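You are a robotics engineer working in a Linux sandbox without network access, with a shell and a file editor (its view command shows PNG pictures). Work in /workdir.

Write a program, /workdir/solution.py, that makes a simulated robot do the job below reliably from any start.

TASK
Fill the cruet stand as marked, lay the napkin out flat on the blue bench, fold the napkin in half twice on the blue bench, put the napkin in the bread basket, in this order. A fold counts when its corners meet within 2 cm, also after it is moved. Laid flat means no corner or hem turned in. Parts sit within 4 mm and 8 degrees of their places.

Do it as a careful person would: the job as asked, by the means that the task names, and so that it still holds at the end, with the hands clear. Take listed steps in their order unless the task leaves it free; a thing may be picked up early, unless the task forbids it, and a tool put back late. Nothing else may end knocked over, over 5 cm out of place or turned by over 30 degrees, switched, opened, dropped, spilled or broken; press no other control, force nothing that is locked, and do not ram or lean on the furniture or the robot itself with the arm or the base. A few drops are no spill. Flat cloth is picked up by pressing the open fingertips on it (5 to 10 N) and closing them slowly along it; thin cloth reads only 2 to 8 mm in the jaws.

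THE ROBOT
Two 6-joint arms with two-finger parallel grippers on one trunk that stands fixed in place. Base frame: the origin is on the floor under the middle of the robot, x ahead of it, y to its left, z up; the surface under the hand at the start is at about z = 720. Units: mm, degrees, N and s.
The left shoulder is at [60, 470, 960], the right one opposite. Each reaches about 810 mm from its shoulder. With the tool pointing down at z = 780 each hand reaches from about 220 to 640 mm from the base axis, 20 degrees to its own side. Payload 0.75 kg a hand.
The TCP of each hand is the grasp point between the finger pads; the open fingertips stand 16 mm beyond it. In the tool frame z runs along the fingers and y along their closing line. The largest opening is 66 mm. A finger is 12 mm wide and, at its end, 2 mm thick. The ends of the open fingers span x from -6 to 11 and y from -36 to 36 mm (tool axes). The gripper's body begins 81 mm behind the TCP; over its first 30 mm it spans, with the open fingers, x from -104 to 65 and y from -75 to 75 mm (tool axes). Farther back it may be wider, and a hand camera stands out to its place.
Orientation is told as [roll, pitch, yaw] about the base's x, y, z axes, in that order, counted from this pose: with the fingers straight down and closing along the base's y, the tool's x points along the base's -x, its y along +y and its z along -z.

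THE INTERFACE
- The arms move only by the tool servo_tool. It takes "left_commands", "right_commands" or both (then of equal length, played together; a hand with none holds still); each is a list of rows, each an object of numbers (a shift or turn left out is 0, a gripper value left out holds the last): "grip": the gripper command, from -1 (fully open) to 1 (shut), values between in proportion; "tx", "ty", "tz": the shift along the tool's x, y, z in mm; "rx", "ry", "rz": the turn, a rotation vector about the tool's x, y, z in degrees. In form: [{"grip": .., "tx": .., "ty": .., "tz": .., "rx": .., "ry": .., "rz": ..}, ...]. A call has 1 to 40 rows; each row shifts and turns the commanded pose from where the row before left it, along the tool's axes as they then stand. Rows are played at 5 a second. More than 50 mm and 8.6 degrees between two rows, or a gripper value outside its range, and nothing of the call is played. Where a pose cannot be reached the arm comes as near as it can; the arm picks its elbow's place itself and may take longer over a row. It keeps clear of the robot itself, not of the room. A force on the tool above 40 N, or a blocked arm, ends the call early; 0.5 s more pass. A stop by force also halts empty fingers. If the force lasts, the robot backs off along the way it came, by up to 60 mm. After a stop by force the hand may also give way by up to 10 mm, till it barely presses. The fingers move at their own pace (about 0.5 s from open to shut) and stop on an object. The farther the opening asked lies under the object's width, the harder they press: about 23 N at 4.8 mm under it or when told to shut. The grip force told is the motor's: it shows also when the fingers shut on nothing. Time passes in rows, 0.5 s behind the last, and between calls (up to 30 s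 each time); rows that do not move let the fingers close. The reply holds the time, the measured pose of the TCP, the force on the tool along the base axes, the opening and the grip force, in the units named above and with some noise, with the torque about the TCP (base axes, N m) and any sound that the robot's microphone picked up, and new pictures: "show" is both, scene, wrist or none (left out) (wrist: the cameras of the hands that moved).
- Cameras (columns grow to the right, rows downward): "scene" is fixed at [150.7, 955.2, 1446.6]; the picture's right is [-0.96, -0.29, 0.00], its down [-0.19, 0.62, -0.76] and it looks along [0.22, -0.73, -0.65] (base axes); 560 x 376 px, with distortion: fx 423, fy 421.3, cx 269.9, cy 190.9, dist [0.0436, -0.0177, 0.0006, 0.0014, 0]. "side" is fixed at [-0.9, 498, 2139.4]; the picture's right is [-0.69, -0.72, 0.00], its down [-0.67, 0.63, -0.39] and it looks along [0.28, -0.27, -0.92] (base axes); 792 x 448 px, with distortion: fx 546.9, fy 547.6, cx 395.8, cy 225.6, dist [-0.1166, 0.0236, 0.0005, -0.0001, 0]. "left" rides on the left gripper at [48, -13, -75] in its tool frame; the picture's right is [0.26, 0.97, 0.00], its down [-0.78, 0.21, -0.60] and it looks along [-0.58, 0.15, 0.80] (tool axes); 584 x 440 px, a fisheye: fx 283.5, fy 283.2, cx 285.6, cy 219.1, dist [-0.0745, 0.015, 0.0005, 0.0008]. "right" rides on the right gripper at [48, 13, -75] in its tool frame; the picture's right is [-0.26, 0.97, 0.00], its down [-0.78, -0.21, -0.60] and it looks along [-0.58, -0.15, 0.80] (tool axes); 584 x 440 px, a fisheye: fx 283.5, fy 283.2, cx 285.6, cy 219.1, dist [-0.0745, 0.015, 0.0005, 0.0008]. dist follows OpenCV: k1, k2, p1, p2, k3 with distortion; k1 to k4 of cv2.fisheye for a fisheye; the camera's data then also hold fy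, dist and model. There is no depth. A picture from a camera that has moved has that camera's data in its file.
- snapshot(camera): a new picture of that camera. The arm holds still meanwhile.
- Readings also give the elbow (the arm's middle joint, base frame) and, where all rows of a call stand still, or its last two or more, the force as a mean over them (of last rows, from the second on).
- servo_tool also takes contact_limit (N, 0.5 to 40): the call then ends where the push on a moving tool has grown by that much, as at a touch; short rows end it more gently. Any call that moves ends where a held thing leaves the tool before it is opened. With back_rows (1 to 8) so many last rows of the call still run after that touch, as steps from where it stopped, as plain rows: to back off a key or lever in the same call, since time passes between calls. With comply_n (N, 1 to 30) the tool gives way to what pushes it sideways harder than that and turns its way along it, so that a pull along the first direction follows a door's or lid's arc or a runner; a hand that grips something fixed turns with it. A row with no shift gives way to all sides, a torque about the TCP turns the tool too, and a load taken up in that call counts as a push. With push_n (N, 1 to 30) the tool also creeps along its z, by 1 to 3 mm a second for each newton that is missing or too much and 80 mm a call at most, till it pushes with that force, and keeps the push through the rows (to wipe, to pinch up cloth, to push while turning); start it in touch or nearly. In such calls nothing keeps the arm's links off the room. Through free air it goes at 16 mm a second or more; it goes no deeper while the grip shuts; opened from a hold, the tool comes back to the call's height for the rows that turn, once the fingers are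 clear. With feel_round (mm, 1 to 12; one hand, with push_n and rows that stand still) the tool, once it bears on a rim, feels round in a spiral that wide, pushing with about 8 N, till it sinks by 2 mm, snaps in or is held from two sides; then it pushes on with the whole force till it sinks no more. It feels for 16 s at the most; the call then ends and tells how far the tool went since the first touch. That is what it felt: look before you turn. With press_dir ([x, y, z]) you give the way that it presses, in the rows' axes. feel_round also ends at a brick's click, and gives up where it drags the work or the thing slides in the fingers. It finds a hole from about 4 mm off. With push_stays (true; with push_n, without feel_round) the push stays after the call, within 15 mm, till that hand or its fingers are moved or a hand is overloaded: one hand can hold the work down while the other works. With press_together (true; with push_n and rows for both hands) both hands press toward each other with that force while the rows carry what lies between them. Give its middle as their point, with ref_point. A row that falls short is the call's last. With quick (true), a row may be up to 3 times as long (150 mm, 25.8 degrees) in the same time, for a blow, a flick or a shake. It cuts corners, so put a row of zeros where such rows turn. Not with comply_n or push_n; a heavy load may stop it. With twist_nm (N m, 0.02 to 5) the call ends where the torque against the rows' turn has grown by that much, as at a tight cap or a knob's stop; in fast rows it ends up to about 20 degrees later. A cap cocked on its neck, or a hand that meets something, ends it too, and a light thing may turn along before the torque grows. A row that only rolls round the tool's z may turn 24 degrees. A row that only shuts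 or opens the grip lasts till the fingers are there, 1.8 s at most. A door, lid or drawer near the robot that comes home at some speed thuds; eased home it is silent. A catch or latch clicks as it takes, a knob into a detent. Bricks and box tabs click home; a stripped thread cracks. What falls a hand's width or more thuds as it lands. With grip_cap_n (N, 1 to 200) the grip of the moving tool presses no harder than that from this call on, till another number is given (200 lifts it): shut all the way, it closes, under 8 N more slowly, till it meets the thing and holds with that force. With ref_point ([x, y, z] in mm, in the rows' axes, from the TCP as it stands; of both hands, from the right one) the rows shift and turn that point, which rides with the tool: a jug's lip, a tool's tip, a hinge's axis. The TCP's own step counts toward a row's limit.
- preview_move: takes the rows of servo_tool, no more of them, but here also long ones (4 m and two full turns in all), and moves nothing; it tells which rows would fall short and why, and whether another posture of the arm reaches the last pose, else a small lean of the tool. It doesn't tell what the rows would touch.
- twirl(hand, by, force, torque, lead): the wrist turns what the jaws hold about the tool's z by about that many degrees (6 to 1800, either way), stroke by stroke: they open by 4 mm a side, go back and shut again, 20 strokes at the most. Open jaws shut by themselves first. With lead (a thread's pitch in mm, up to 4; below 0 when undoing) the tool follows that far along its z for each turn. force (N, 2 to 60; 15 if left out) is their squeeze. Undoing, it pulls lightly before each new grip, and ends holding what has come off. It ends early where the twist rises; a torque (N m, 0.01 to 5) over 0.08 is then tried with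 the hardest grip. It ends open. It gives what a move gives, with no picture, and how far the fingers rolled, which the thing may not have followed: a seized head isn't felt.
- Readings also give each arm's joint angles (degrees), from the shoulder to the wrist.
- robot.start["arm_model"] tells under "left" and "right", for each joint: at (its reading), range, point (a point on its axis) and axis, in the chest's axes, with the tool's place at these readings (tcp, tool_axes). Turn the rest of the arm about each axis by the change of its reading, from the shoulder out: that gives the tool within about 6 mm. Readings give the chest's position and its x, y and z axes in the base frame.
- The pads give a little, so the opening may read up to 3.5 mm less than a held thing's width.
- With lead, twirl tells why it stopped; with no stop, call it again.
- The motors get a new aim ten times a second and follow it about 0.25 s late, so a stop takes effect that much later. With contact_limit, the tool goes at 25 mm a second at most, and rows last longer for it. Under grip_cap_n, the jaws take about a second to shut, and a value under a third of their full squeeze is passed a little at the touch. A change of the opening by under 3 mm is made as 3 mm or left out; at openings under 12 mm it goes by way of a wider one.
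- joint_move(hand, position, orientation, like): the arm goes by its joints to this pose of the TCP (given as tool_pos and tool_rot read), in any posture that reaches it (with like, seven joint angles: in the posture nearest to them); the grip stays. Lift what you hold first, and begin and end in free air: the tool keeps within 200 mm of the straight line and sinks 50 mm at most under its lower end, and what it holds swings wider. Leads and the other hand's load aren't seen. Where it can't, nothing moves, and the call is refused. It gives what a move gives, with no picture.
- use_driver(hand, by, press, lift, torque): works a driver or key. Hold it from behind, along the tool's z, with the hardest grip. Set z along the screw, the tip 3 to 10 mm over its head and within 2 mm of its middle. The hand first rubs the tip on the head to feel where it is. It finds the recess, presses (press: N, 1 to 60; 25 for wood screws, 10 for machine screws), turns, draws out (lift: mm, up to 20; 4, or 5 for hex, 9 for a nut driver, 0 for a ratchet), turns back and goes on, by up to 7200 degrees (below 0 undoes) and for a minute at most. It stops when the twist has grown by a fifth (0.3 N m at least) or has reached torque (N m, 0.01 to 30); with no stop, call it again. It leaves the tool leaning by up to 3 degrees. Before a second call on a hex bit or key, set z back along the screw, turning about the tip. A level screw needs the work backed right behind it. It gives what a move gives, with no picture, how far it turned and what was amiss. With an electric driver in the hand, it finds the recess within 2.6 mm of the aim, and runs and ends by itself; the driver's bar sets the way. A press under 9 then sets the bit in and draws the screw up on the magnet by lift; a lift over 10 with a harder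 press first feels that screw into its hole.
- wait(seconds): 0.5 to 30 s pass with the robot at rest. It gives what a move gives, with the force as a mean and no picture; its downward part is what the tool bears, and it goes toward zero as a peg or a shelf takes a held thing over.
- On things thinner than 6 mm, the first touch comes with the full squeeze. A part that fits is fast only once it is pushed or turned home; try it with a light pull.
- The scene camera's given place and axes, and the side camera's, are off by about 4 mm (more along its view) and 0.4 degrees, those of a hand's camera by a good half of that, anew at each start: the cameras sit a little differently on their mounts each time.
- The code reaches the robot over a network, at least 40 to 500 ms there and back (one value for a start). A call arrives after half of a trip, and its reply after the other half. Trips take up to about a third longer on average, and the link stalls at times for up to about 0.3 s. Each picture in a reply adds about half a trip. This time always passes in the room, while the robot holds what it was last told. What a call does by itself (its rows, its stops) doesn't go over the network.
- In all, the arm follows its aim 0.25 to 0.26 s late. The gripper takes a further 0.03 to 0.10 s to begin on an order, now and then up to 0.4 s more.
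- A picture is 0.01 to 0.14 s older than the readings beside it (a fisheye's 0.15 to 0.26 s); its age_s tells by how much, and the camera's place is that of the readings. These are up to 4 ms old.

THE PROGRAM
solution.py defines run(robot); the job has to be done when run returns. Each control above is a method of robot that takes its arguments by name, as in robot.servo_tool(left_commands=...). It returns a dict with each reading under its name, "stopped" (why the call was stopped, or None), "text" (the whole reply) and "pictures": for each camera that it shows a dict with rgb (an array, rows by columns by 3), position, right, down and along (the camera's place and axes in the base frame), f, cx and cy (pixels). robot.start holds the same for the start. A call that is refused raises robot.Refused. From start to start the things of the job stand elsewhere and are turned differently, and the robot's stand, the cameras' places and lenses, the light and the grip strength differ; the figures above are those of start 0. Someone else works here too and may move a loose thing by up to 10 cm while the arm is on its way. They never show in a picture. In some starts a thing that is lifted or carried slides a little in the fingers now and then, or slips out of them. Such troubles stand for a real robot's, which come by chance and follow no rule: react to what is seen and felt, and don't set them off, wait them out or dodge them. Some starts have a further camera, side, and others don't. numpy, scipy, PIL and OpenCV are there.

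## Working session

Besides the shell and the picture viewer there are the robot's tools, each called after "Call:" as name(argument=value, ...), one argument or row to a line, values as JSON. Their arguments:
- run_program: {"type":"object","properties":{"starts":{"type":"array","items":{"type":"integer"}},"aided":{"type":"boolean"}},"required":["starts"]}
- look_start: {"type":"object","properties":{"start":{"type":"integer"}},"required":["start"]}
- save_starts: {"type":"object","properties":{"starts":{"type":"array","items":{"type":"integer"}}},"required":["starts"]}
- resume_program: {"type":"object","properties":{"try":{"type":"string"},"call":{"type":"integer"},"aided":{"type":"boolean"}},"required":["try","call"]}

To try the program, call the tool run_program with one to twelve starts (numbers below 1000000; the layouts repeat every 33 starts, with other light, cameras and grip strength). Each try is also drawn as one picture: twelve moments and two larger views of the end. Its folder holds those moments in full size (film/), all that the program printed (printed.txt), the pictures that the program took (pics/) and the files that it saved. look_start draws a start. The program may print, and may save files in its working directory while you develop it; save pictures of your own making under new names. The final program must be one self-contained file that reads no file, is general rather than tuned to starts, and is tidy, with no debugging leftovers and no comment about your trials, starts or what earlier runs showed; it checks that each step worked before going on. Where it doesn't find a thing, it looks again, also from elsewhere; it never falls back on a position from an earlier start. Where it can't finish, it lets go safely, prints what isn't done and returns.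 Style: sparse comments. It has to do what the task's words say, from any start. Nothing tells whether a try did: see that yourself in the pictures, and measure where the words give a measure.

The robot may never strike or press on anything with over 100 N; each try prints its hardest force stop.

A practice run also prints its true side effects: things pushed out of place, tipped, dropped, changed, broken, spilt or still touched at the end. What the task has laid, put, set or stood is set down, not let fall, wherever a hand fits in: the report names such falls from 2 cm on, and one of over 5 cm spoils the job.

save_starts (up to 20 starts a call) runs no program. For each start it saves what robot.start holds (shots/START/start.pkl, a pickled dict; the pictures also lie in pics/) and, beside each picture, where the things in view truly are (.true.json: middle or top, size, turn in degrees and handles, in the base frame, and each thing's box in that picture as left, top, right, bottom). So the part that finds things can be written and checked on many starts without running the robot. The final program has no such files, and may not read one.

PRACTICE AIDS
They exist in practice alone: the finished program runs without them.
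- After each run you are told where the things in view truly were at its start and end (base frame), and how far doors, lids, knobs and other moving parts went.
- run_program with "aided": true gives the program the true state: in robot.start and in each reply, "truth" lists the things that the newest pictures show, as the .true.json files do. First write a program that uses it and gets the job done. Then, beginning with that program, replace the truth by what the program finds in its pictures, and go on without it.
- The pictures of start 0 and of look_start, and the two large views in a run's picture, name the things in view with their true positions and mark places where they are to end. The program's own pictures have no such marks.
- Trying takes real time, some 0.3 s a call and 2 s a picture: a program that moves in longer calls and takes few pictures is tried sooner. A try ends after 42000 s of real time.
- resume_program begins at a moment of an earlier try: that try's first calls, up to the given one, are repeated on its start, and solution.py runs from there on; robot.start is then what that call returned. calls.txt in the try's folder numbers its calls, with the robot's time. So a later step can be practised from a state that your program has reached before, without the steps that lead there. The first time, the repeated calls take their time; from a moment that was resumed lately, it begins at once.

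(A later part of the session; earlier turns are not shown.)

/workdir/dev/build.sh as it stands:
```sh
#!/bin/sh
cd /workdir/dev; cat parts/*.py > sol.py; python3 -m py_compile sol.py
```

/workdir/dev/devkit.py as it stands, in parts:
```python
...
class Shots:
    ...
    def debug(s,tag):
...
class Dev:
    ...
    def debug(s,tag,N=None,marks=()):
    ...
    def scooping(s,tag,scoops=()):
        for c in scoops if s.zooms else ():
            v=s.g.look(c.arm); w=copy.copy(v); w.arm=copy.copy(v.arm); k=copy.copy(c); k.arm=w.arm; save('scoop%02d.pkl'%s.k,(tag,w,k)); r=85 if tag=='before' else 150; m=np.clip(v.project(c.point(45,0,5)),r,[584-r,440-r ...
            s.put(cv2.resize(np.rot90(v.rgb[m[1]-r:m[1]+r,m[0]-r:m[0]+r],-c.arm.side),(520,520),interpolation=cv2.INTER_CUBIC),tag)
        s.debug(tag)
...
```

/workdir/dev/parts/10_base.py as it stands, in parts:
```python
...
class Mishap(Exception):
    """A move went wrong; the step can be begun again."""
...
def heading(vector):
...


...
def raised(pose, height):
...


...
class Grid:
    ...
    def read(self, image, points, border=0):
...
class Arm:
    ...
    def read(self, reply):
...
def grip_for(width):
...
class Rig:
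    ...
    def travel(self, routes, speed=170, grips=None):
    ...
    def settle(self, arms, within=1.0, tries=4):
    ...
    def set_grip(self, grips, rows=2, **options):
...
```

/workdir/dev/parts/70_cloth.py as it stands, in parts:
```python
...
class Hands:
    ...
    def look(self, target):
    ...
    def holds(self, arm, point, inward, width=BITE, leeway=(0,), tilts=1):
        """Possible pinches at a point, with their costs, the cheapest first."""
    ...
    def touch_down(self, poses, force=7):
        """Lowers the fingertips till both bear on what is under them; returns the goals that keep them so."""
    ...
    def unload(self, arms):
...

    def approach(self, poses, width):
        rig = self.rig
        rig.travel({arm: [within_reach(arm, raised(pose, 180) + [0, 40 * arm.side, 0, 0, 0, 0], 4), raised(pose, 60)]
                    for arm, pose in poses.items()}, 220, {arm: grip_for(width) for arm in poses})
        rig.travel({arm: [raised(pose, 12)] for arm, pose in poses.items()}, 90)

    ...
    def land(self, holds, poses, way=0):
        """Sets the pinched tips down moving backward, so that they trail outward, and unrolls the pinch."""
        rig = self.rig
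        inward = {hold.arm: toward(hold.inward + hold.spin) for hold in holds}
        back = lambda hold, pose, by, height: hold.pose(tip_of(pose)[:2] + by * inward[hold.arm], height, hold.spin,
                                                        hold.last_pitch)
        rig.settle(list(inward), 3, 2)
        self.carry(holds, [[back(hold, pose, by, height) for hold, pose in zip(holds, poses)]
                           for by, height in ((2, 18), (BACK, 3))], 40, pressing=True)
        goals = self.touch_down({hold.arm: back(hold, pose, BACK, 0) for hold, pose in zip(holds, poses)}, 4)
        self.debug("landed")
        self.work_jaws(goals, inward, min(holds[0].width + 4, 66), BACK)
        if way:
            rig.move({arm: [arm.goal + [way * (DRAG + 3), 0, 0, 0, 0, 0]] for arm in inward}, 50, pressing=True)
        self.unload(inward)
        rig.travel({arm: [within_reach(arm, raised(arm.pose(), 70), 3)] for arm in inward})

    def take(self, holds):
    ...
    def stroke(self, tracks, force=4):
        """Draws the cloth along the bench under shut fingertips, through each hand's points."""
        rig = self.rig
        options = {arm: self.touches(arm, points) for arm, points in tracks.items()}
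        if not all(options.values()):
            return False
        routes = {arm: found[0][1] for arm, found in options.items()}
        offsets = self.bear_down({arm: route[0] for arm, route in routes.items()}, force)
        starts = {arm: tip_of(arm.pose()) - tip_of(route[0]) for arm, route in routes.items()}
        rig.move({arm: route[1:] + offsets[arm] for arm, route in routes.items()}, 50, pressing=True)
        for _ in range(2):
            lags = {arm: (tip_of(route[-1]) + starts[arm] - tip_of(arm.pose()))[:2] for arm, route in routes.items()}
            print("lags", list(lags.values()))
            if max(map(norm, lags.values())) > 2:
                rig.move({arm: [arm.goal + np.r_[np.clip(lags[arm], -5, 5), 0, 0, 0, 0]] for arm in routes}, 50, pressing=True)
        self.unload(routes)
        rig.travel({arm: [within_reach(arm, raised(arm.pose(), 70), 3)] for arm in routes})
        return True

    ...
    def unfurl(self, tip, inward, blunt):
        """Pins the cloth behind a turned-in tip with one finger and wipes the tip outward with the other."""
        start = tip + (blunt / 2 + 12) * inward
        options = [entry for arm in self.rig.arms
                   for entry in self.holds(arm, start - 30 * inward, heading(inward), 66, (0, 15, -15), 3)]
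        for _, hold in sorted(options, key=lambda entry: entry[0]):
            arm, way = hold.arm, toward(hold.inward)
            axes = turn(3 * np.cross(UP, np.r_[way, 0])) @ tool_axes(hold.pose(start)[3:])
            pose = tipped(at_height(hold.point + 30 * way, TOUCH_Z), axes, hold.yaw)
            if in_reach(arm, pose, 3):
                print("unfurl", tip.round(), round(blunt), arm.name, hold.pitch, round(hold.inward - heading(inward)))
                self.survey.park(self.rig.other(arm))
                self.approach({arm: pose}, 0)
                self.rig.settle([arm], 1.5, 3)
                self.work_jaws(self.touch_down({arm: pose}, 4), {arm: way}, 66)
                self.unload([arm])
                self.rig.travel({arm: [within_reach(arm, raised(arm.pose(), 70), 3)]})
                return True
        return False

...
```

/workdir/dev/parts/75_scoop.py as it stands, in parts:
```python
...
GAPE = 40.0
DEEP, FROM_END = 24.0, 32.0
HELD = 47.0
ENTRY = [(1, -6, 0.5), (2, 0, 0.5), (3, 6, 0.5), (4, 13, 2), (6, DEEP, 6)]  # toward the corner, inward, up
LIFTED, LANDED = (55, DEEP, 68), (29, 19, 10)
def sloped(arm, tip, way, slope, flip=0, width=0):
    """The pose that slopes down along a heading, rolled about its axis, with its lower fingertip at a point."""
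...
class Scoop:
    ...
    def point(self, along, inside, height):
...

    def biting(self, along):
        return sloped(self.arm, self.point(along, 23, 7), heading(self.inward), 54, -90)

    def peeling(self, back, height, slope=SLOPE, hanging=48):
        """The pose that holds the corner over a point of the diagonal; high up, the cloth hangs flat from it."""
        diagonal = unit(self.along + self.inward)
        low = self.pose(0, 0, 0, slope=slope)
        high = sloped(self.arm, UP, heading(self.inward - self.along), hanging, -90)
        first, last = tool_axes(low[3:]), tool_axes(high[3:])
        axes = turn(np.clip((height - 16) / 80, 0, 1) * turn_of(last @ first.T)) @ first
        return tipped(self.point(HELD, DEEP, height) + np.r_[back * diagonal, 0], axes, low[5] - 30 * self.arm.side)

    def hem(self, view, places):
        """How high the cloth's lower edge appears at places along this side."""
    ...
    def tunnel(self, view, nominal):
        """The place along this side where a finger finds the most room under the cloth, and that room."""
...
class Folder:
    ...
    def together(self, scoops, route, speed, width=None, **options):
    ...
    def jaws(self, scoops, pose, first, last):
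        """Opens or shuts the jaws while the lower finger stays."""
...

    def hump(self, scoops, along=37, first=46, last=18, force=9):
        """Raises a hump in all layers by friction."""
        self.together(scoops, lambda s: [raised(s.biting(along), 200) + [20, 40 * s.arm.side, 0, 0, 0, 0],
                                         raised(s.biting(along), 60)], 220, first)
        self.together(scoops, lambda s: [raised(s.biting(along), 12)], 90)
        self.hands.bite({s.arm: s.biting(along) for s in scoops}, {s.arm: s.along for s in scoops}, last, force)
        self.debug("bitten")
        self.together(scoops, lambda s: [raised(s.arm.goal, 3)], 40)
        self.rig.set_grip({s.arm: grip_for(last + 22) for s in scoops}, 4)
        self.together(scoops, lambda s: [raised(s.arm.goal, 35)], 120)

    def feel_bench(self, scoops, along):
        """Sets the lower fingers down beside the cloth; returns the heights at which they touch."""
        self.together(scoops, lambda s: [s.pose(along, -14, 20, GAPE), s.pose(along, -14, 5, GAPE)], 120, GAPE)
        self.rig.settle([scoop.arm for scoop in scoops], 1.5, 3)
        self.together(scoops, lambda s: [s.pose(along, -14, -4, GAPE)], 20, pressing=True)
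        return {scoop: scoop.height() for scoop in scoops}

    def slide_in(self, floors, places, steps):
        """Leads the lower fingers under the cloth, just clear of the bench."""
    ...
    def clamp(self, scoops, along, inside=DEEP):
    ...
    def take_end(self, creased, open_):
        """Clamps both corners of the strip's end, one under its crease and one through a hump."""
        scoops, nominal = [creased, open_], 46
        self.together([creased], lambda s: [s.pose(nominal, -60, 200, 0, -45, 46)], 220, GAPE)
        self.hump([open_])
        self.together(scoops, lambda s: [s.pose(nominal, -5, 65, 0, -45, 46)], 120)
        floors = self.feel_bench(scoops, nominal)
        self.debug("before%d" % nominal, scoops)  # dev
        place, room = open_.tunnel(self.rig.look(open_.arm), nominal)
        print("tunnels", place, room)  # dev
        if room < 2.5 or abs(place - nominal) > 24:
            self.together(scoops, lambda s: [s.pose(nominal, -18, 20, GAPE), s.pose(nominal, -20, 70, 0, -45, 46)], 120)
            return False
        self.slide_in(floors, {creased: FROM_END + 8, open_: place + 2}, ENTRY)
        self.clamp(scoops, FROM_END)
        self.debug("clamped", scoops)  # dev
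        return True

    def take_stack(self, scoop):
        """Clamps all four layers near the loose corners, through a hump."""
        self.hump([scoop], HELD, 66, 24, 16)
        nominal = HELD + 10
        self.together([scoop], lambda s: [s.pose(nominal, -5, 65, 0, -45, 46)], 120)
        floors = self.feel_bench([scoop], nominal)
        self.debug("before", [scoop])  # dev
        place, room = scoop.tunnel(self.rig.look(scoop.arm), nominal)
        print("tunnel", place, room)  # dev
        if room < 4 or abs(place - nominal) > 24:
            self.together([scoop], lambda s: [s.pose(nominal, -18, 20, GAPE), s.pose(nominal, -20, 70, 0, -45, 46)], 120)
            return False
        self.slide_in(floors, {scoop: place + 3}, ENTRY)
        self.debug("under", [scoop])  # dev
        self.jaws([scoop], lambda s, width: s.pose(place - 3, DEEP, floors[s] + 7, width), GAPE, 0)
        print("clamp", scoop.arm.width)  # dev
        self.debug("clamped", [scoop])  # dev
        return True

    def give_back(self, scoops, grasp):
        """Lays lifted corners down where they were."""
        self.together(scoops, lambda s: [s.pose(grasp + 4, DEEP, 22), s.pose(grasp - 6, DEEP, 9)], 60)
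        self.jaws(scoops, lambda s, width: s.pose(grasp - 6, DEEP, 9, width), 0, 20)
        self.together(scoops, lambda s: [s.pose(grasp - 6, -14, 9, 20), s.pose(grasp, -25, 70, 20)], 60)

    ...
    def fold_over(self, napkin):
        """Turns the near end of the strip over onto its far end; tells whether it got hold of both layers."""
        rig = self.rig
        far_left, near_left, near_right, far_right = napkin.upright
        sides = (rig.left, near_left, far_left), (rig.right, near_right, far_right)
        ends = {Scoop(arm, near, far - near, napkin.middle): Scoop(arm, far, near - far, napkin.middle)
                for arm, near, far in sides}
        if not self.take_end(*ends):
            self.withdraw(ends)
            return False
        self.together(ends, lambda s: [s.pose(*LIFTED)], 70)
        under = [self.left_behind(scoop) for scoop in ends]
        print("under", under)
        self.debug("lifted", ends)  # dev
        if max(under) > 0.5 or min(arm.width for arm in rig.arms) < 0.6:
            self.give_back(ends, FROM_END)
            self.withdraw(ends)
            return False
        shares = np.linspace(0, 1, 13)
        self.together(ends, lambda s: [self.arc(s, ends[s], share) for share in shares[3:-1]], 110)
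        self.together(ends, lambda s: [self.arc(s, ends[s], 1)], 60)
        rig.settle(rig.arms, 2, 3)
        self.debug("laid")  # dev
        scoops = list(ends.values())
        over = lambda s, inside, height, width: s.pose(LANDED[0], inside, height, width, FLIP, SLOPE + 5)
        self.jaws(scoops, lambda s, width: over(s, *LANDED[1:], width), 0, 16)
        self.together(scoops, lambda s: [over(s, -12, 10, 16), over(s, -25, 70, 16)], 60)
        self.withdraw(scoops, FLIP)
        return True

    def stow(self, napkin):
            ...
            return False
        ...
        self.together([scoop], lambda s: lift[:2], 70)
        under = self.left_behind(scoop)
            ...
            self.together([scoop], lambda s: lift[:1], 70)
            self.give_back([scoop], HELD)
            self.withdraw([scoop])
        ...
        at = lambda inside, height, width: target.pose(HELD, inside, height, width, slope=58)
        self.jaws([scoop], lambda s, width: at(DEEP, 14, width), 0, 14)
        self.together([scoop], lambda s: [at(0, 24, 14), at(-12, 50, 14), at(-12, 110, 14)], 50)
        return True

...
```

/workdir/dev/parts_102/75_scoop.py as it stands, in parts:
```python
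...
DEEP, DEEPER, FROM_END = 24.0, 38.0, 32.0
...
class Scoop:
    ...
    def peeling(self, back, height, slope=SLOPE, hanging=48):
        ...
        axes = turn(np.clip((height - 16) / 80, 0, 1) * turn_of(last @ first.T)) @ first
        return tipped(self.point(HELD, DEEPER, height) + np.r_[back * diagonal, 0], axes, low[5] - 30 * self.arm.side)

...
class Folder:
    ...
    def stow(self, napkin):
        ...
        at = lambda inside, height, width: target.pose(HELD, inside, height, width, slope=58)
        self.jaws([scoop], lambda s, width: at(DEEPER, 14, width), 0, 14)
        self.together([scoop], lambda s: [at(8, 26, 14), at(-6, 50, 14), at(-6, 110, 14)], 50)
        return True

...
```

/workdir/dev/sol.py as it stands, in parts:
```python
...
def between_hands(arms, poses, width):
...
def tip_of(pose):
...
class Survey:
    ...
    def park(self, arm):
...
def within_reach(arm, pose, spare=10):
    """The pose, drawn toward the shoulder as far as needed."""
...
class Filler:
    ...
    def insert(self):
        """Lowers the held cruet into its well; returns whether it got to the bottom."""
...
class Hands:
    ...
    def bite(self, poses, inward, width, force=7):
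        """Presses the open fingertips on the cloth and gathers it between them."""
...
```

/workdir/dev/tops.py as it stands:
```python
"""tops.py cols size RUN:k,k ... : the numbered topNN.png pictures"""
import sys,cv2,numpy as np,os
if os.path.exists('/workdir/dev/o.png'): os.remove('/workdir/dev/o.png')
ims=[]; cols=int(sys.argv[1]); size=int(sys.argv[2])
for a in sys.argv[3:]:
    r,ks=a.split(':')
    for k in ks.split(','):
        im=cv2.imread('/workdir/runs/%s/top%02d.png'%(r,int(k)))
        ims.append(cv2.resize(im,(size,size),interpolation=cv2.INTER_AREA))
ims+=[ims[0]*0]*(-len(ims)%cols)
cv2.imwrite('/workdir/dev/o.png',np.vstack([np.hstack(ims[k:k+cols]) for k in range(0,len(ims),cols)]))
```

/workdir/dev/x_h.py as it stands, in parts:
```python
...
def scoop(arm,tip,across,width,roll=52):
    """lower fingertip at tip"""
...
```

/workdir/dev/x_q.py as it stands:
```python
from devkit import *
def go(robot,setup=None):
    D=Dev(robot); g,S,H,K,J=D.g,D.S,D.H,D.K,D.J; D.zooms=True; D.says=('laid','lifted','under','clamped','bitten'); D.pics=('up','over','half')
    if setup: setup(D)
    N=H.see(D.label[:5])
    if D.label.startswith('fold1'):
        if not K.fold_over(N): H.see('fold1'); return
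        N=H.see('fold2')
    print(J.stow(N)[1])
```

View /workdir/dev/o.png

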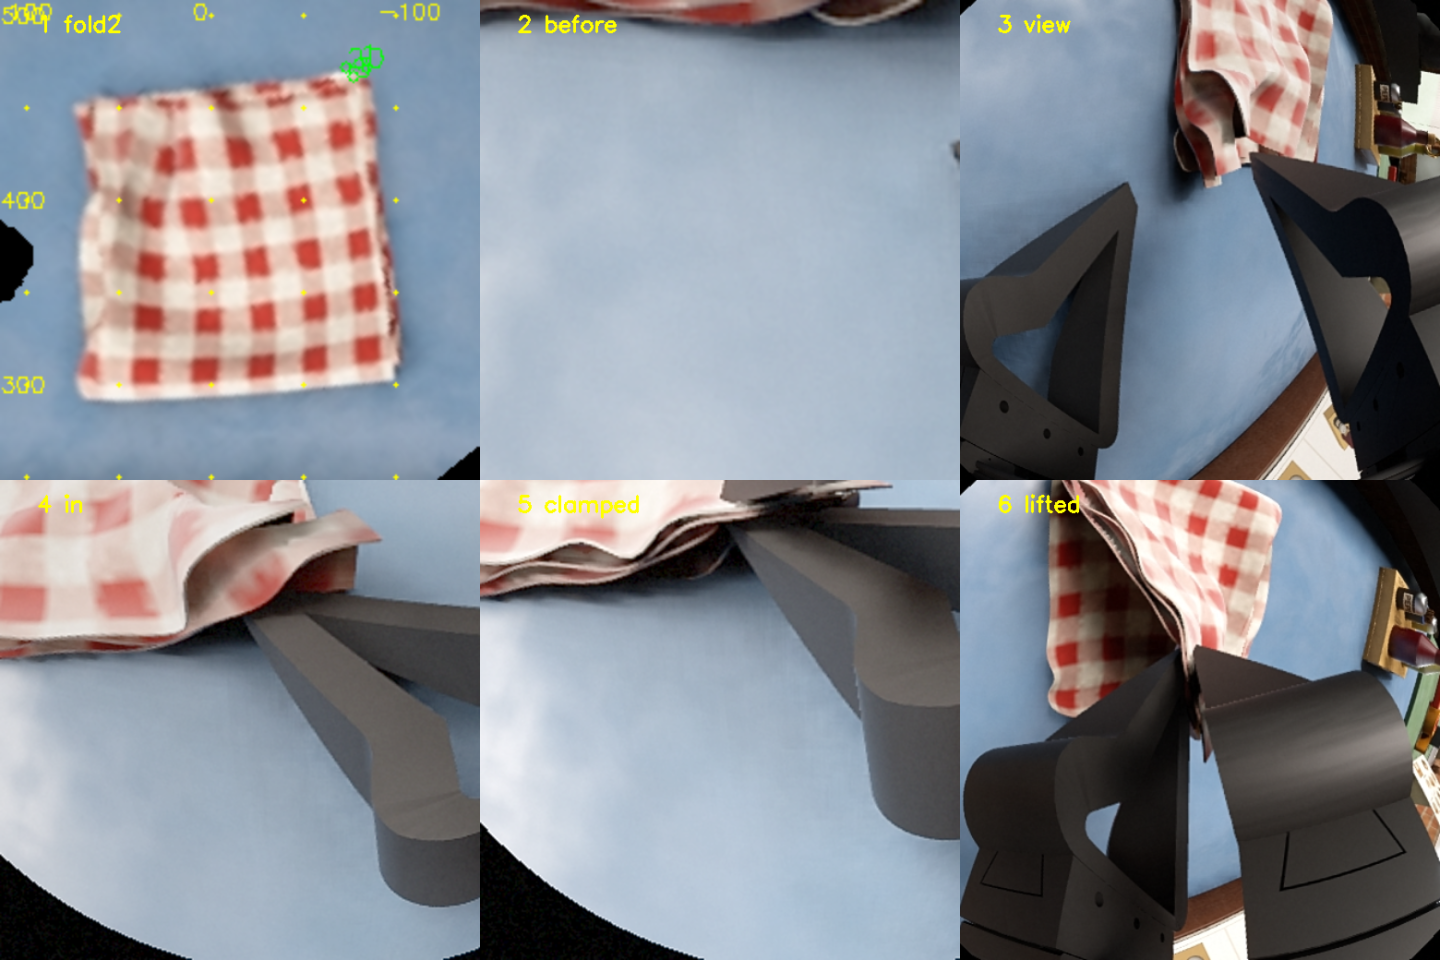

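```bash
cd /workdir/dev
python3 - <<'E'
p='parts/75_scoop.py'; s=open(p).read()
a=s.index('    def take_stack'); b=s.index('    def give_back')
s=s[:a]+'''    def pin(self, point, beside):
        """Holds the cloth down under the left hand's open fingertips."""
        arm, hands = self.rig.left, self.hands
        for _, hold in hands.holds(arm, point, heading(point - arm.shoulder[:2]) + 90, 50, (0, 20, -20), 9):
            pose = hold.pose(point, 4)
            if min(between_hands(self.rig.arms, (pose, other), 50) for other in beside) > 25:
                print("pin", hold.yaw, hold.pitch)  # dev
                hands.approach({arm: pose}, 50)
                hands.touch_down({arm: pose}, 8)
                return
        raise Mishap("the napkin could not be held down")

    def take_stack(self, scoop):
        """Gets a finger under all four layers through a hump, slides it to the loose corners and clamps them."""
        self.hump([scoop], 47, 66, 26, 16)
        nominal = 57
        self.together([scoop], lambda s: [s.pose(nominal, -5, 65, 0, -45, 46)], 120)
        floors = self.feel_bench([scoop], nominal)
        self.debug("before", [scoop])  # dev
        place, room = scoop.tunnel(self.rig.look(scoop.arm), nominal)
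        print("tunnel", place, room)  # dev
        if room < 4 or abs(place - nominal) > 24:
            self.together([scoop], lambda s: [s.pose(nominal, -18, 20, GAPE), s.pose(nominal, -20, 70, 0, -45, 46)], 120)
            return False
        self.pin(scoop.point(112, 60, 0)[:2], [scoop.pose(place, inside, 5, GAPE) for inside in (-14, DEEPER)])
        self.slide_in(floors, {scoop: place + 3}, ENTRY)
        self.debug("under", [scoop])  # dev
        self.together([scoop], lambda s: [s.pose(HELD + 10, DEEPER, floors[s] + 7, GAPE), s.pose(HELD, DEEPER, 10, GAPE)], 30)
        self.rig.settle([scoop.arm], 2, 2)
        self.debug("slid", [scoop])  # dev
        self.jaws([scoop], lambda s, width: s.pose(HELD, DEEPER, 10, width), GAPE, 0)
        print("clamp", scoop.arm.width, tip_of(scoop.arm.pose()))  # dev
        self.debug("clamped", [scoop])  # dev
        self.hands.lift_off([self.rig.left])
        self.survey.park(self.rig.left)
        return True

'''+s[b:]
s=s.replace("HELD = 47.0","HELD, DEEPER = 22.0, 38.0")
s=s.replace("self.point(HELD, DEEP, height)","self.point(HELD, DEEPER, height)").replace("at(DEEP, 14, width)","at(DEEPER, 14, width)").replace("[at(0, 24, 14), at(-12, 50, 14), at(-12, 110, 14)]","[at(8, 26, 14), at(-6, 50, 14), at(-6, 110, 14)]")
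open(p,'w').write(s)
p='parts/70_cloth.py'; s=open(p).read()
s=s.replace('''    def approach(self, poses, width):''','''    def lift_off(self, arms):
        self.unload(arms)
        self.rig.travel({arm: [within_reach(arm, raised(arm.pose(), 70), 3)] for arm in arms})

    def approach(self, poses, width):''')
s=s.replace('''        self.unload(inward)
        rig.travel({arm: [within_reach(arm, raised(arm.pose(), 70), 3)] for arm in inward})
''','''        self.lift_off(inward)
''').replace('''        self.unload(routes)
        rig.travel({arm: [within_reach(arm, raised(arm.pose(), 70), 3)] for arm in routes})
''','''        self.lift_off(routes)
''').replace('''                self.unload([arm])
                self.rig.travel({arm: [within_reach(arm, raised(arm.pose(), 70), 3)]})
''','''                self.lift_off([arm])
''')
open(p,'w').write(s)
E
sed -i "s/'clamped','bitten')/'clamped','slid')/" x_q.py
cat > ../solution.py <<'E'
import sys; sys.path.insert(0,'/workdir/dev')
from x_q import *
def run(robot): go(robot)
E
bash build.sh
```

```text
(no output)
```

Call:
resume_program(
  try="102_start31",
  call=529,
  aided=true,
)

```text
start 31: the program ran to its end; ended at 1157 s after 140 calls; force stops 0; side effects: cs basket was pushed out of place; picture: runs/106_start31/film.png
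truly, at the start (base frame, mm): cruet stand middle [310.0, 374.0, 798.0], turned -89.0 degrees; oil flask middle [409.0, 557.0, 783.0], turned 15.0 degrees; vinegar flask middle [569.0, 307.0, 783.0], turned 162.0 degrees; salt shaker middle [537.0, 422.0, 752.0], turned -39.0 degrees; pepper shaker middle [459.0, 442.0, 752.0], turned 22.0 degrees; toothpick pot middle [347.0, 222.0, 753.0], turned 168.0 degrees; napkin middle [341.0, 54.0, 742.0], its own corners [[297.0, 46.0, 728.0], [354.0, -44.0, 722.0], [322.0, 43.0, 776.0], [311.0, 186.0, 721.0]], 19% lying open; blue bench top [440.0, 60.0, 720.0], turned -90.0 degrees; bread basket top [355.0, -260.0, 726.0], turned -90.0 degrees; bread basket middle [355.0, -260.0, 735.0], turned -90.0 degrees
truly, at the end (base frame, mm): cruet stand middle [309.0, 375.0, 798.0], turned -89.0 degrees; oil flask middle [334.0, 419.0, 791.0], turned -30.0 degrees; vinegar flask middle [337.0, 332.0, 791.0], turned -126.0 degrees; salt shaker middle [270.0, 430.0, 760.0], turned -83.0 degrees; pepper shaker middle [273.0, 319.0, 760.0], turned 42.0 degrees; toothpick pot middle [271.0, 375.0, 761.0], turned -117.0 degrees; napkin middle [379.0, -380.0, 731.0], its own corners [[461.0, -463.0, 728.0], [466.0, -455.0, 727.0], [466.0, -445.0, 728.0], [442.0, -461.0, 734.0]], 25% lying open; blue bench top [440.0, 60.0, 720.0], turned -90.0 degrees; bread basket top [387.0, -369.0, 726.0], turned -89.0 degrees; bread basket middle [387.0, -369.0, 735.0], turned -89.0 degrees
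 929 pic0 fold2 [[590, -65, 2], [592, -61, 2], [589, -53, 2], [590, -55, 6]] 0.25 top 29 gaps [4, 11, 8, 10, 7, 4]
   seen 0.243 [165. 155. 163. 171.]  [7. 4. 5. 4.] [5. 5.] [19, 18, 17, 14] 
tunnel 60.0 12.5
pin -29.894588652066858 -42
 992 under [[570, -66, 3], [575, -66, 1], [580, -58, 3], [570, -61, 16]] 0.23 top 36 gaps [5, 12, 9, 13, 16, 16]
 997 slid [[586, -49, 26], [585, -45, 26], [588, -55, 3], [580, -45, 39]] 0.23 top 39 gaps [4, 23, 25, 14, 13, 38]
clamp 2.3 [565.9 -32.2 731.3]
1002 clamped [[581, -58, 33], [585, -53, 23], [590, -54, 5], [576, -53, 30]] 0.24 top 36 gaps [12, 30, 18, 7, 11, 28]
layers 2.3 1.0
1016 lifted [[536, -17, 119], [548, -10, 113], [589, -57, 4], [535, -15, 111]] 0.24 top 119 gaps [15, 8, 14]
1035 pic6 fold2 [[588, -80, 1], [593, -71, 1], [596, -58, 2], [579, -76, 6]] 0.25 top 28 gaps [10, 23, 13, 11, 15, 25]
   seen 0.251 [168. 165. 163. 167.]  [6. 7. 3. 3.] [4. 4.] [19, 21, 14, 14] 
tunnel 72.0 12.5
pin -29.962171920223923 -48
1092 under [[562, -85, 3], [570, -77, 1], [581, -64, 3], [554, -79, 19]] 0.24 top 39 gaps [11, 28, 17, 18, 24, 34]
1100 slid [[586, -75, 31], [590, -65, 24], [591, -56, 17], [571, -65, 43]] 0.24 top 43 gaps [12, 24, 11, 21, 26, 34]
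clamp 2.6 [566.5 -41.6 728.2]
1106 clamped [[584, -75, 31], [588, -67, 22], [590, -54, 17], [568, -70, 35]] 0.24 top 39 gaps [12, 26, 14, 17, 24, 33]
layers 2.6 0.12857142857142856
1120 lifted [[542, -30, 122], [550, -25, 114], [554, -13, 104], [528, -37, 112]] 0.19 top 122 gaps [12, 27, 16, 18, 25, 36]
1125 up [[441, 56, 291], [449, 62, 285], [455, 73, 274], [428, 48, 280]] 0.1 top 291 gaps [11, 27, 16, 18, 25, 37]
1132 over [[289, -289, 293], [299, -284, 288], [306, -273, 279], [278, -296, 280]] 0.09 top 293 gaps [12, 27, 15, 18, 25, 36]
1138 half [[376, -378, 138], [386, -373, 133], [393, -362, 124], [364, -385, 125]] 0.18 top 138 gaps [12, 27, 15, 19, 26, 37]
1143 laid [[467, -449, 48], [471, -445, 38], [471, -441, 21], [450, -443, 50]] 0.24 top 50 gaps [11, 28, 17, 18, 24, 35]
layers 2.9
1153 pic15 stowed [[469, -465, 8], [474, -457, 7], [474, -447, 8], [450, -463, 14]] 0.25 top 33 gaps [9, 18, 10, 20, 25, 29]
   seen 0.255 [172. 161. 165. 169.]  [3. 7. 0. 3.] [9. 5.] [14, 20, 9, 12] 
True
```

```bash
cd /workdir/dev; python3 tops.py 4 400 106_start31:1,2,3,5,7,8,9,15
```

```text
(no output)
```

View /workdir/dev/o.png

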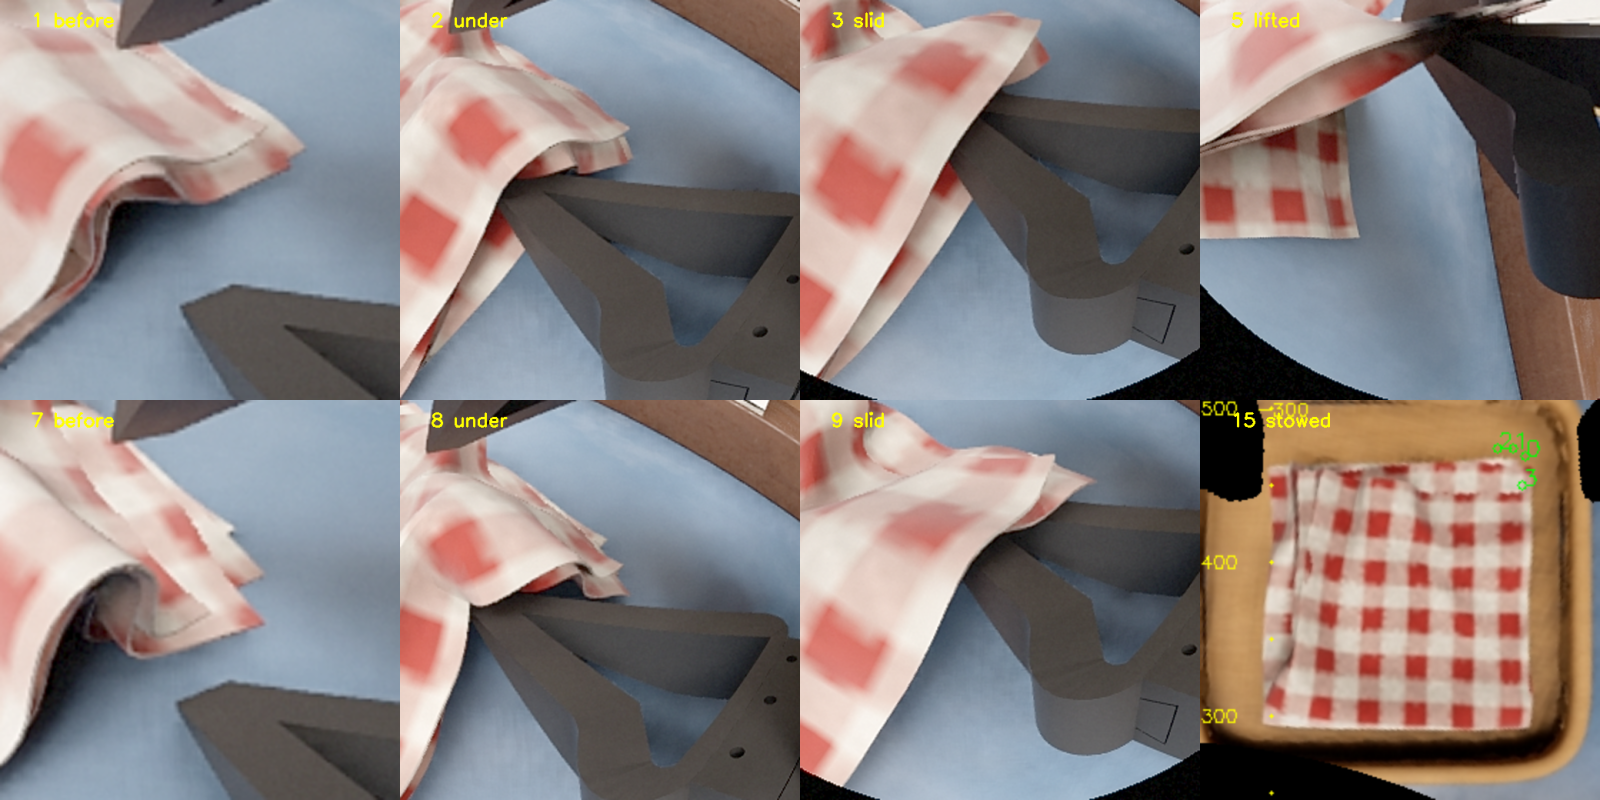

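```bash
cd /workdir/dev
python3 - <<'E'
p='parts/75_scoop.py'; s=open(p).read()
s=s.replace('''    def biting(self, along):
        return sloped(self.arm, self.point(along, 23, 7), heading(self.inward), 54, -90)''','''    def biting(self, along, inside, height):
        return sloped(self.arm, self.point(along, inside, height), heading(self.inward), 54, -90)''')
a=s.index('    def hump'); b=s.index('    def feel_bench')
s=s[:a]+'''    def hump(self, scoop, first, last, force):
        """Raises a hump near the corner by friction; returns where a finger can get under all layers, or None."""
        rig, arm, along = self.rig, scoop.arm, 14 + first / 2
        nominal = along + 6
        self.together([scoop], lambda s: [s.biting(along, -17, 207) + [20, 0, 0, 0, 0, 0]], 220, first)
        for _ in range(2):
            self.together([scoop], lambda s: [s.biting(along, 0, 60), s.biting(along, 23, 45)], 160, first)
            self.together([scoop], lambda s: [s.biting(along, 23, 19)], 90)
            self.hands.bite({arm: scoop.biting(along, 23, 7)}, {arm: scoop.along}, last, force)
            self.debug("bitten")
            self.together([scoop], lambda s: [raised(arm.goal, 3)], 40)
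            rig.set_grip({arm: grip_for(last + 22)}, 4)
            self.together([scoop], lambda s: [raised(arm.goal, 35)], 120)
            self.together([scoop], lambda s: [s.biting(nominal, -25, 40), s.biting(nominal, -25, 16)], 120, 66)
            view = rig.look(arm)
            place, room = scoop.tunnel(view, nominal)
            self.debug("tunnel", [scoop])  # dev
            print("tunnel", place, room, scoop.hem(view, np.arange(nominal - 36, nominal + 37, 6.0)))  # dev
            self.together([scoop], lambda s: [s.biting(nominal, -25, 60)], 120, GAPE)
            if room > 4 and abs(place - nominal) < 20:
                return place
        return None

'''+s[b:]
s=s.replace('''        self.together(scoops, lambda s: [s.pose(along, -14, 20, GAPE), s.pose(along, -14, 5, GAPE)], 120, GAPE)''','''        self.together(scoops, lambda s: [s.pose(along, -14, 65, 0, -45, 46), s.pose(along, -14, 20, GAPE),
                                         s.pose(along, -14, 5, GAPE)], 120, GAPE)''')
a=s.index('        self.hump([scoop], 47'); b=s.index('        self.pin(scoop.point')
s=s[:a]+'''        place = self.hump(scoop, 66, 23, 16)
        if place is None:
            return False
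        floors = self.feel_bench([scoop], place)
'''+s[b:]
s=s.replace('''        self.slide_in(floors, {scoop: place + 3}, ENTRY)
        self.debug("under", [scoop])  # dev
        self.together([scoop], lambda s: [s.pose(HELD + 10, DEEPER, floors[s] + 7, GAPE), s.pose(HELD, DEEPER, 10, GAPE)], 30)
''','''        self.slide_in(floors, {scoop: place}, ENTRY + [(14, DEEPER, 7)])
        self.debug("under", [scoop])  # dev
        self.jaws([scoop], lambda s, width: s.pose(place - 14, DEEPER, 10, width), GAPE, 7)
        self.debug("narrow")  # dev
        self.together([scoop], lambda s: [s.pose(HELD, DEEPER, 10, 7)], 30)
''').replace("s.pose(HELD, DEEPER, 10, width), GAPE, 0)","s.pose(HELD, DEEPER, 10, width), 7, 0)")
s=s.replace("ENTRY = [(1, -6, 0.5), (2, 0, 0.5), (3, 6, 0.5), (4, 13, 2), (6, DEEP, 6)]","ENTRY = [(1, -6, 0.5), (2, 0, 0.5), (3, 6, 0.5), (3, 12, 0.5), (4, 18, 1), (6, DEEP, 4)]")
a=s.index('        self.hump([open_])'); b=s.index('        self.clamp(scoops, FROM_END)')
s=s[:a]+'''        place = self.hump(open_, 46, 18, 12)
        if place is None:
            return False
        floors = self.feel_bench(scoops, nominal)
        self.slide_in(floors, {creased: FROM_END + 8, open_: place}, ENTRY)
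'''+s[b:]
s=s.replace('''    def give_back(self, scoops, grasp):''','''    def give_back(self, scoops, grasp, inside):''').replace("[s.pose(grasp + 4, DEEP, 22), s.pose(grasp - 6, DEEP, 9)]","[s.pose(grasp + 4, inside, 22), s.pose(grasp - 2, inside, 9)]").replace("s.pose(grasp - 6, DEEP, 9, width)","s.pose(grasp - 2, inside, 9, width)").replace("s.pose(grasp - 6, -14, 9, 20)","s.pose(grasp - 2, -14, 9, 20)")
s=s.replace("self.give_back(ends, FROM_END)","self.give_back(ends, FROM_END, DEEP)").replace("self.give_back([scoop], HELD)","self.give_back([scoop], HELD, DEEPER)")
open(p,'w').write(s)
p='devkit.py'; s=open(p).read()
s=s.replace("r=85 if tag=='before' else 150","r=130 if tag=='tunnel' else 150").replace("m[0]-r:m[0]+r],-c.arm.side)","m[0]-r:m[0]+r],2 if tag=='tunnel' else -c.arm.side)")
open(p,'w').write(s)
E
sed -i "s/'clamped','slid'); D.pics=('up','over','half')/'clamped','slid','tunnel','narrow')/" x_q.py; bash build.sh
```

```text
(no output)
```

Call:
resume_program(
  try="102_start31",
  call=529,
  aided=true,
)

```text
start 31: the program ran to its end; ended at 1278 s after 225 calls; force stops 2, the hardest at 47 N; side effects: cs basket was pushed out of place; picture: runs/107_start31/film.png
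truly, at the start (base frame, mm): cruet stand middle [310.0, 374.0, 798.0], turned -89.0 degrees; oil flask middle [409.0, 557.0, 783.0], turned 15.0 degrees; vinegar flask middle [569.0, 307.0, 783.0], turned 162.0 degrees; salt shaker middle [537.0, 422.0, 752.0], turned -39.0 degrees; pepper shaker middle [459.0, 442.0, 752.0], turned 22.0 degrees; toothpick pot middle [347.0, 222.0, 753.0], turned 168.0 degrees; napkin middle [341.0, 54.0, 742.0], its own corners [[297.0, 46.0, 728.0], [354.0, -44.0, 722.0], [322.0, 43.0, 776.0], [311.0, 186.0, 721.0]], 19% lying open; blue bench top [440.0, 60.0, 720.0], turned -90.0 degrees; bread basket top [355.0, -260.0, 726.0], turned -90.0 degrees; bread basket middle [355.0, -260.0, 735.0], turned -90.0 degrees
truly, at the end (base frame, mm): cruet stand middle [309.0, 375.0, 798.0], turned -89.0 degrees; oil flask middle [334.0, 419.0, 791.0], turned -30.0 degrees; vinegar flask middle [337.0, 332.0, 791.0], turned -126.0 degrees; salt shaker middle [270.0, 430.0, 760.0], turned -83.0 degrees; pepper shaker middle [273.0, 319.0, 760.0], turned 42.0 degrees; toothpick pot middle [271.0, 375.0, 761.0], turned -117.0 degrees; napkin middle [499.0, 1.0, 727.0], its own corners [[560.0, -68.0, 722.0], [575.0, -48.0, 722.0], [571.0, -61.0, 722.0], [561.0, -80.0, 721.0]], 25% lying open; blue bench top [440.0, 60.0, 720.0], turned -90.0 degrees; bread basket top [387.0, -369.0, 726.0], turned -89.0 degrees; bread basket middle [387.0, -369.0, 735.0], turned -89.0 degrees
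 
1082 tunnel [[565, -77, 1], [571, -63, 1], [583, -58, 5], [563, -80, 17]] 0.24 top 31 gaps [15, 26, 13, 16, 24, 32]
tunnel 20.0 9.0 [ nan  5.5  3.  -4.5 -2.5  0.5  8.5 13.   4.   0.5 -0.5  0.   1. ]
1110 tunnel [[566, -75, 1], [572, -64, 1], [584, -56, 4], [564, -79, 17]] 0.24 top 30 gaps [12, 27, 15, 16, 23, 33]
tunnel 58.0 9.5 [ nan  6.5  2.5 -3.  -1.5  2.  17.5 14.   5.   0.5  0.   1.   1.5]
pin -29.824733002151213 -42
1141 under [[569, -56, 6], [577, -45, 6], [593, -52, 9], [567, -57, 20]] 0.24 top 41 gaps [13, 24, 17, 14, 21, 29]
1145 narrow [[574, -55, 4], [577, -47, 5], [593, -54, 9], [565, -66, 29]] 0.24 top 31 gaps [8, 19, 17, 29, 33, 37]
1150 slid [[598, -44, 29], [596, -31, 12], [597, -52, 8], [584, -62, 35]] 0.24 top 40 gaps [21, 22, 21, 24, 40, 32]
clamp 2.6 [567.7 -36.1 726. ]
1155 clamped [[594, -47, 18], [591, -36, 3], [596, -54, 6], [580, -67, 26]] 0.24 top 33 gaps [18, 14, 18, 26, 40, 29]
OFF left 1160.2 [472.4 -23.8 832.6  -1.1 -44.  -30.3] [ 2.4 -4.5 25.2 -0.8 -2.2 -0.4] 14 left joints allow a turn about the tool's z of: [230.0, -120.0]
layers 2.6 0.9095238095238095
1169 lifted [[551, -6, 104], [561, -8, 86], [594, -56, 6], [539, -29, 113]] 0.24 top 113 gaps [20, 98, 27, 40]
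OFF right 1173.7 [555.3 -38.6 776.3  40.9 -20.5   4.1] [-2.  -1.8 -7.6 -0.6  0.6  0.5] 13 right joints allow a turn about the tool's z of: [190.0, -160.0]
1188 pic13 fold2 [[593, -56, 3], [597, -36, 3], [598, -54, 4], [580, -69, 2]] 0.24 top 27 gaps [20, 5, 18, 19, 37, 24]
   seen 0.238 [167. 157. 162. 160.]  [3. 9. 3. 3.] [7. 4.] [12, 16, 17, 17] 
STOP right 1214.8 stopped in row 2 (right hand): the force on the tool passed its limit at 44 N (the reading [-2.3 -1.8  2.3] [16.4  7.2 26.3]
1224 tunnel [[570, -67, 2], [585, -46, 2], [581, -60, 2], [571, -78, 1]] 0.24 top 31 gaps [26, 13, 14, 11, 35, 20]
tunnel 22.0 9.433333333333334 [ nan  2.  -8.  -5.5 -2.5 -0.5  1.5 -3.  -3.5 -2.  -2.5 -4.  -4. ]
STOP right 1248.4 stopped in row 2 (right hand): the force on the tool passed its limit at 47 N (the reading [-3.  -1.1  2. ] [19.   5.8 26.6]
1259 tunnel [[568, -70, 2], [582, -50, 2], [579, -63, 2], [569, -82, 1]] 0.25 top 29 gaps [25, 13, 13, 12, 34, 21]
tunnel 17.0 12.277777777777779 [  nan   1.    0.5 -10.   -8.5  -7.   -6.   -4.   -5.   -6.   -7.   -6.   -6. ]
1273 pic16 fold2 [[568, -70, 2], [582, -50, 2], [579, -63, 2], [569, -82, 1]] 0.25 top 29 gaps [25, 13, 13, 12, 34, 21]
   seen 0.244 [153. 168. 169. 166.]  [ 3. 13.  9.  4.] [12. 11.] [13, 17, 16, 17] 
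False
```

```bash
cd /workdir/dev; head -16 ../runs/107_start31/printed.txt | cut -c1-170; python3 tops.py 4 400 107_start31:1,2,3,4,5,7,8,9
```

```text
 929 pic0 fold2 [[590, -65, 2], [592, -61, 2], [589, -53, 2], [590, -55, 6]] 0.25 top 29 gaps [4, 11, 8, 10, 7, 4]
   seen 0.243 [164. 155. 163. 171.]  [7. 3. 5. 4.] [5. 5.] [19, 17, 17, 14] 
 969 tunnel [[568, -73, 1], [580, -65, 1], [577, -57, 1], [571, -60, 4]] 0.24 top 32 gaps [14, 18, 8, 13, 10, 7]
tunnel 59.0 10.0 [-1.5 -4.5 -2.5 -0.5  1.   2.5  8.5 13.   6.   1.5  1.   1.   0. ]
pin -29.90866678123828 -42
1002 under [[573, -58, 11], [578, -57, 13], [559, -52, 15], [572, -58, 29]] 0.23 top 40 gaps [5, 14, 18, 18, 17, 19]
1006 narrow [[569, -69, 16], [570, -62, 10], [557, -56, 13], [566, -65, 39]] 0.23 top 39 gaps [9, 17, 13, 23, 29, 28]
1012 slid [[590, -54, 25], [588, -40, 16], [565, -55, 14], [580, -59, 46]] 0.24 top 46 gaps [16, 27, 27, 24, 36, 35]
clamp 2.6 [564.2 -30.3 732. ]
1016 clamped [[585, -56, 18], [586, -40, 13], [567, -57, 15], [578, -62, 41]] 0.24 top 42 gaps [16, 19, 26, 25, 36, 28]
layers 2.6 0.9571428571428572
1030 lifted [[552, -17, 111], [553, -5, 98], [567, -60, 14], [530, -22, 122]] 0.22 top 122 gaps [17, 25, 37]
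1050 pic6 fold2 [[588, -69, 5], [587, -55, 2], [587, -61, 2], [578, -74, 22]] 0.25 top 28 gaps [14, 8, 6, 20, 29, 25]
   seen 0.247 [172. 155. 162. 169.]  [6. 6. 0. 3.] [4. 4.] [15, 25, 13, 16] 
1082 tunnel [[565, -77, 1], [571, -63, 1], [583, -58, 5], [563, -80, 17]] 0.24 top 31 gaps [15, 26, 13, 16, 24, 32]
tunnel 20.0 9.0 [ nan  5.5  3.  -4.5 -2.5  0.5  8.5 13.   4.   0.5 -0.5  0.   1. ]
```

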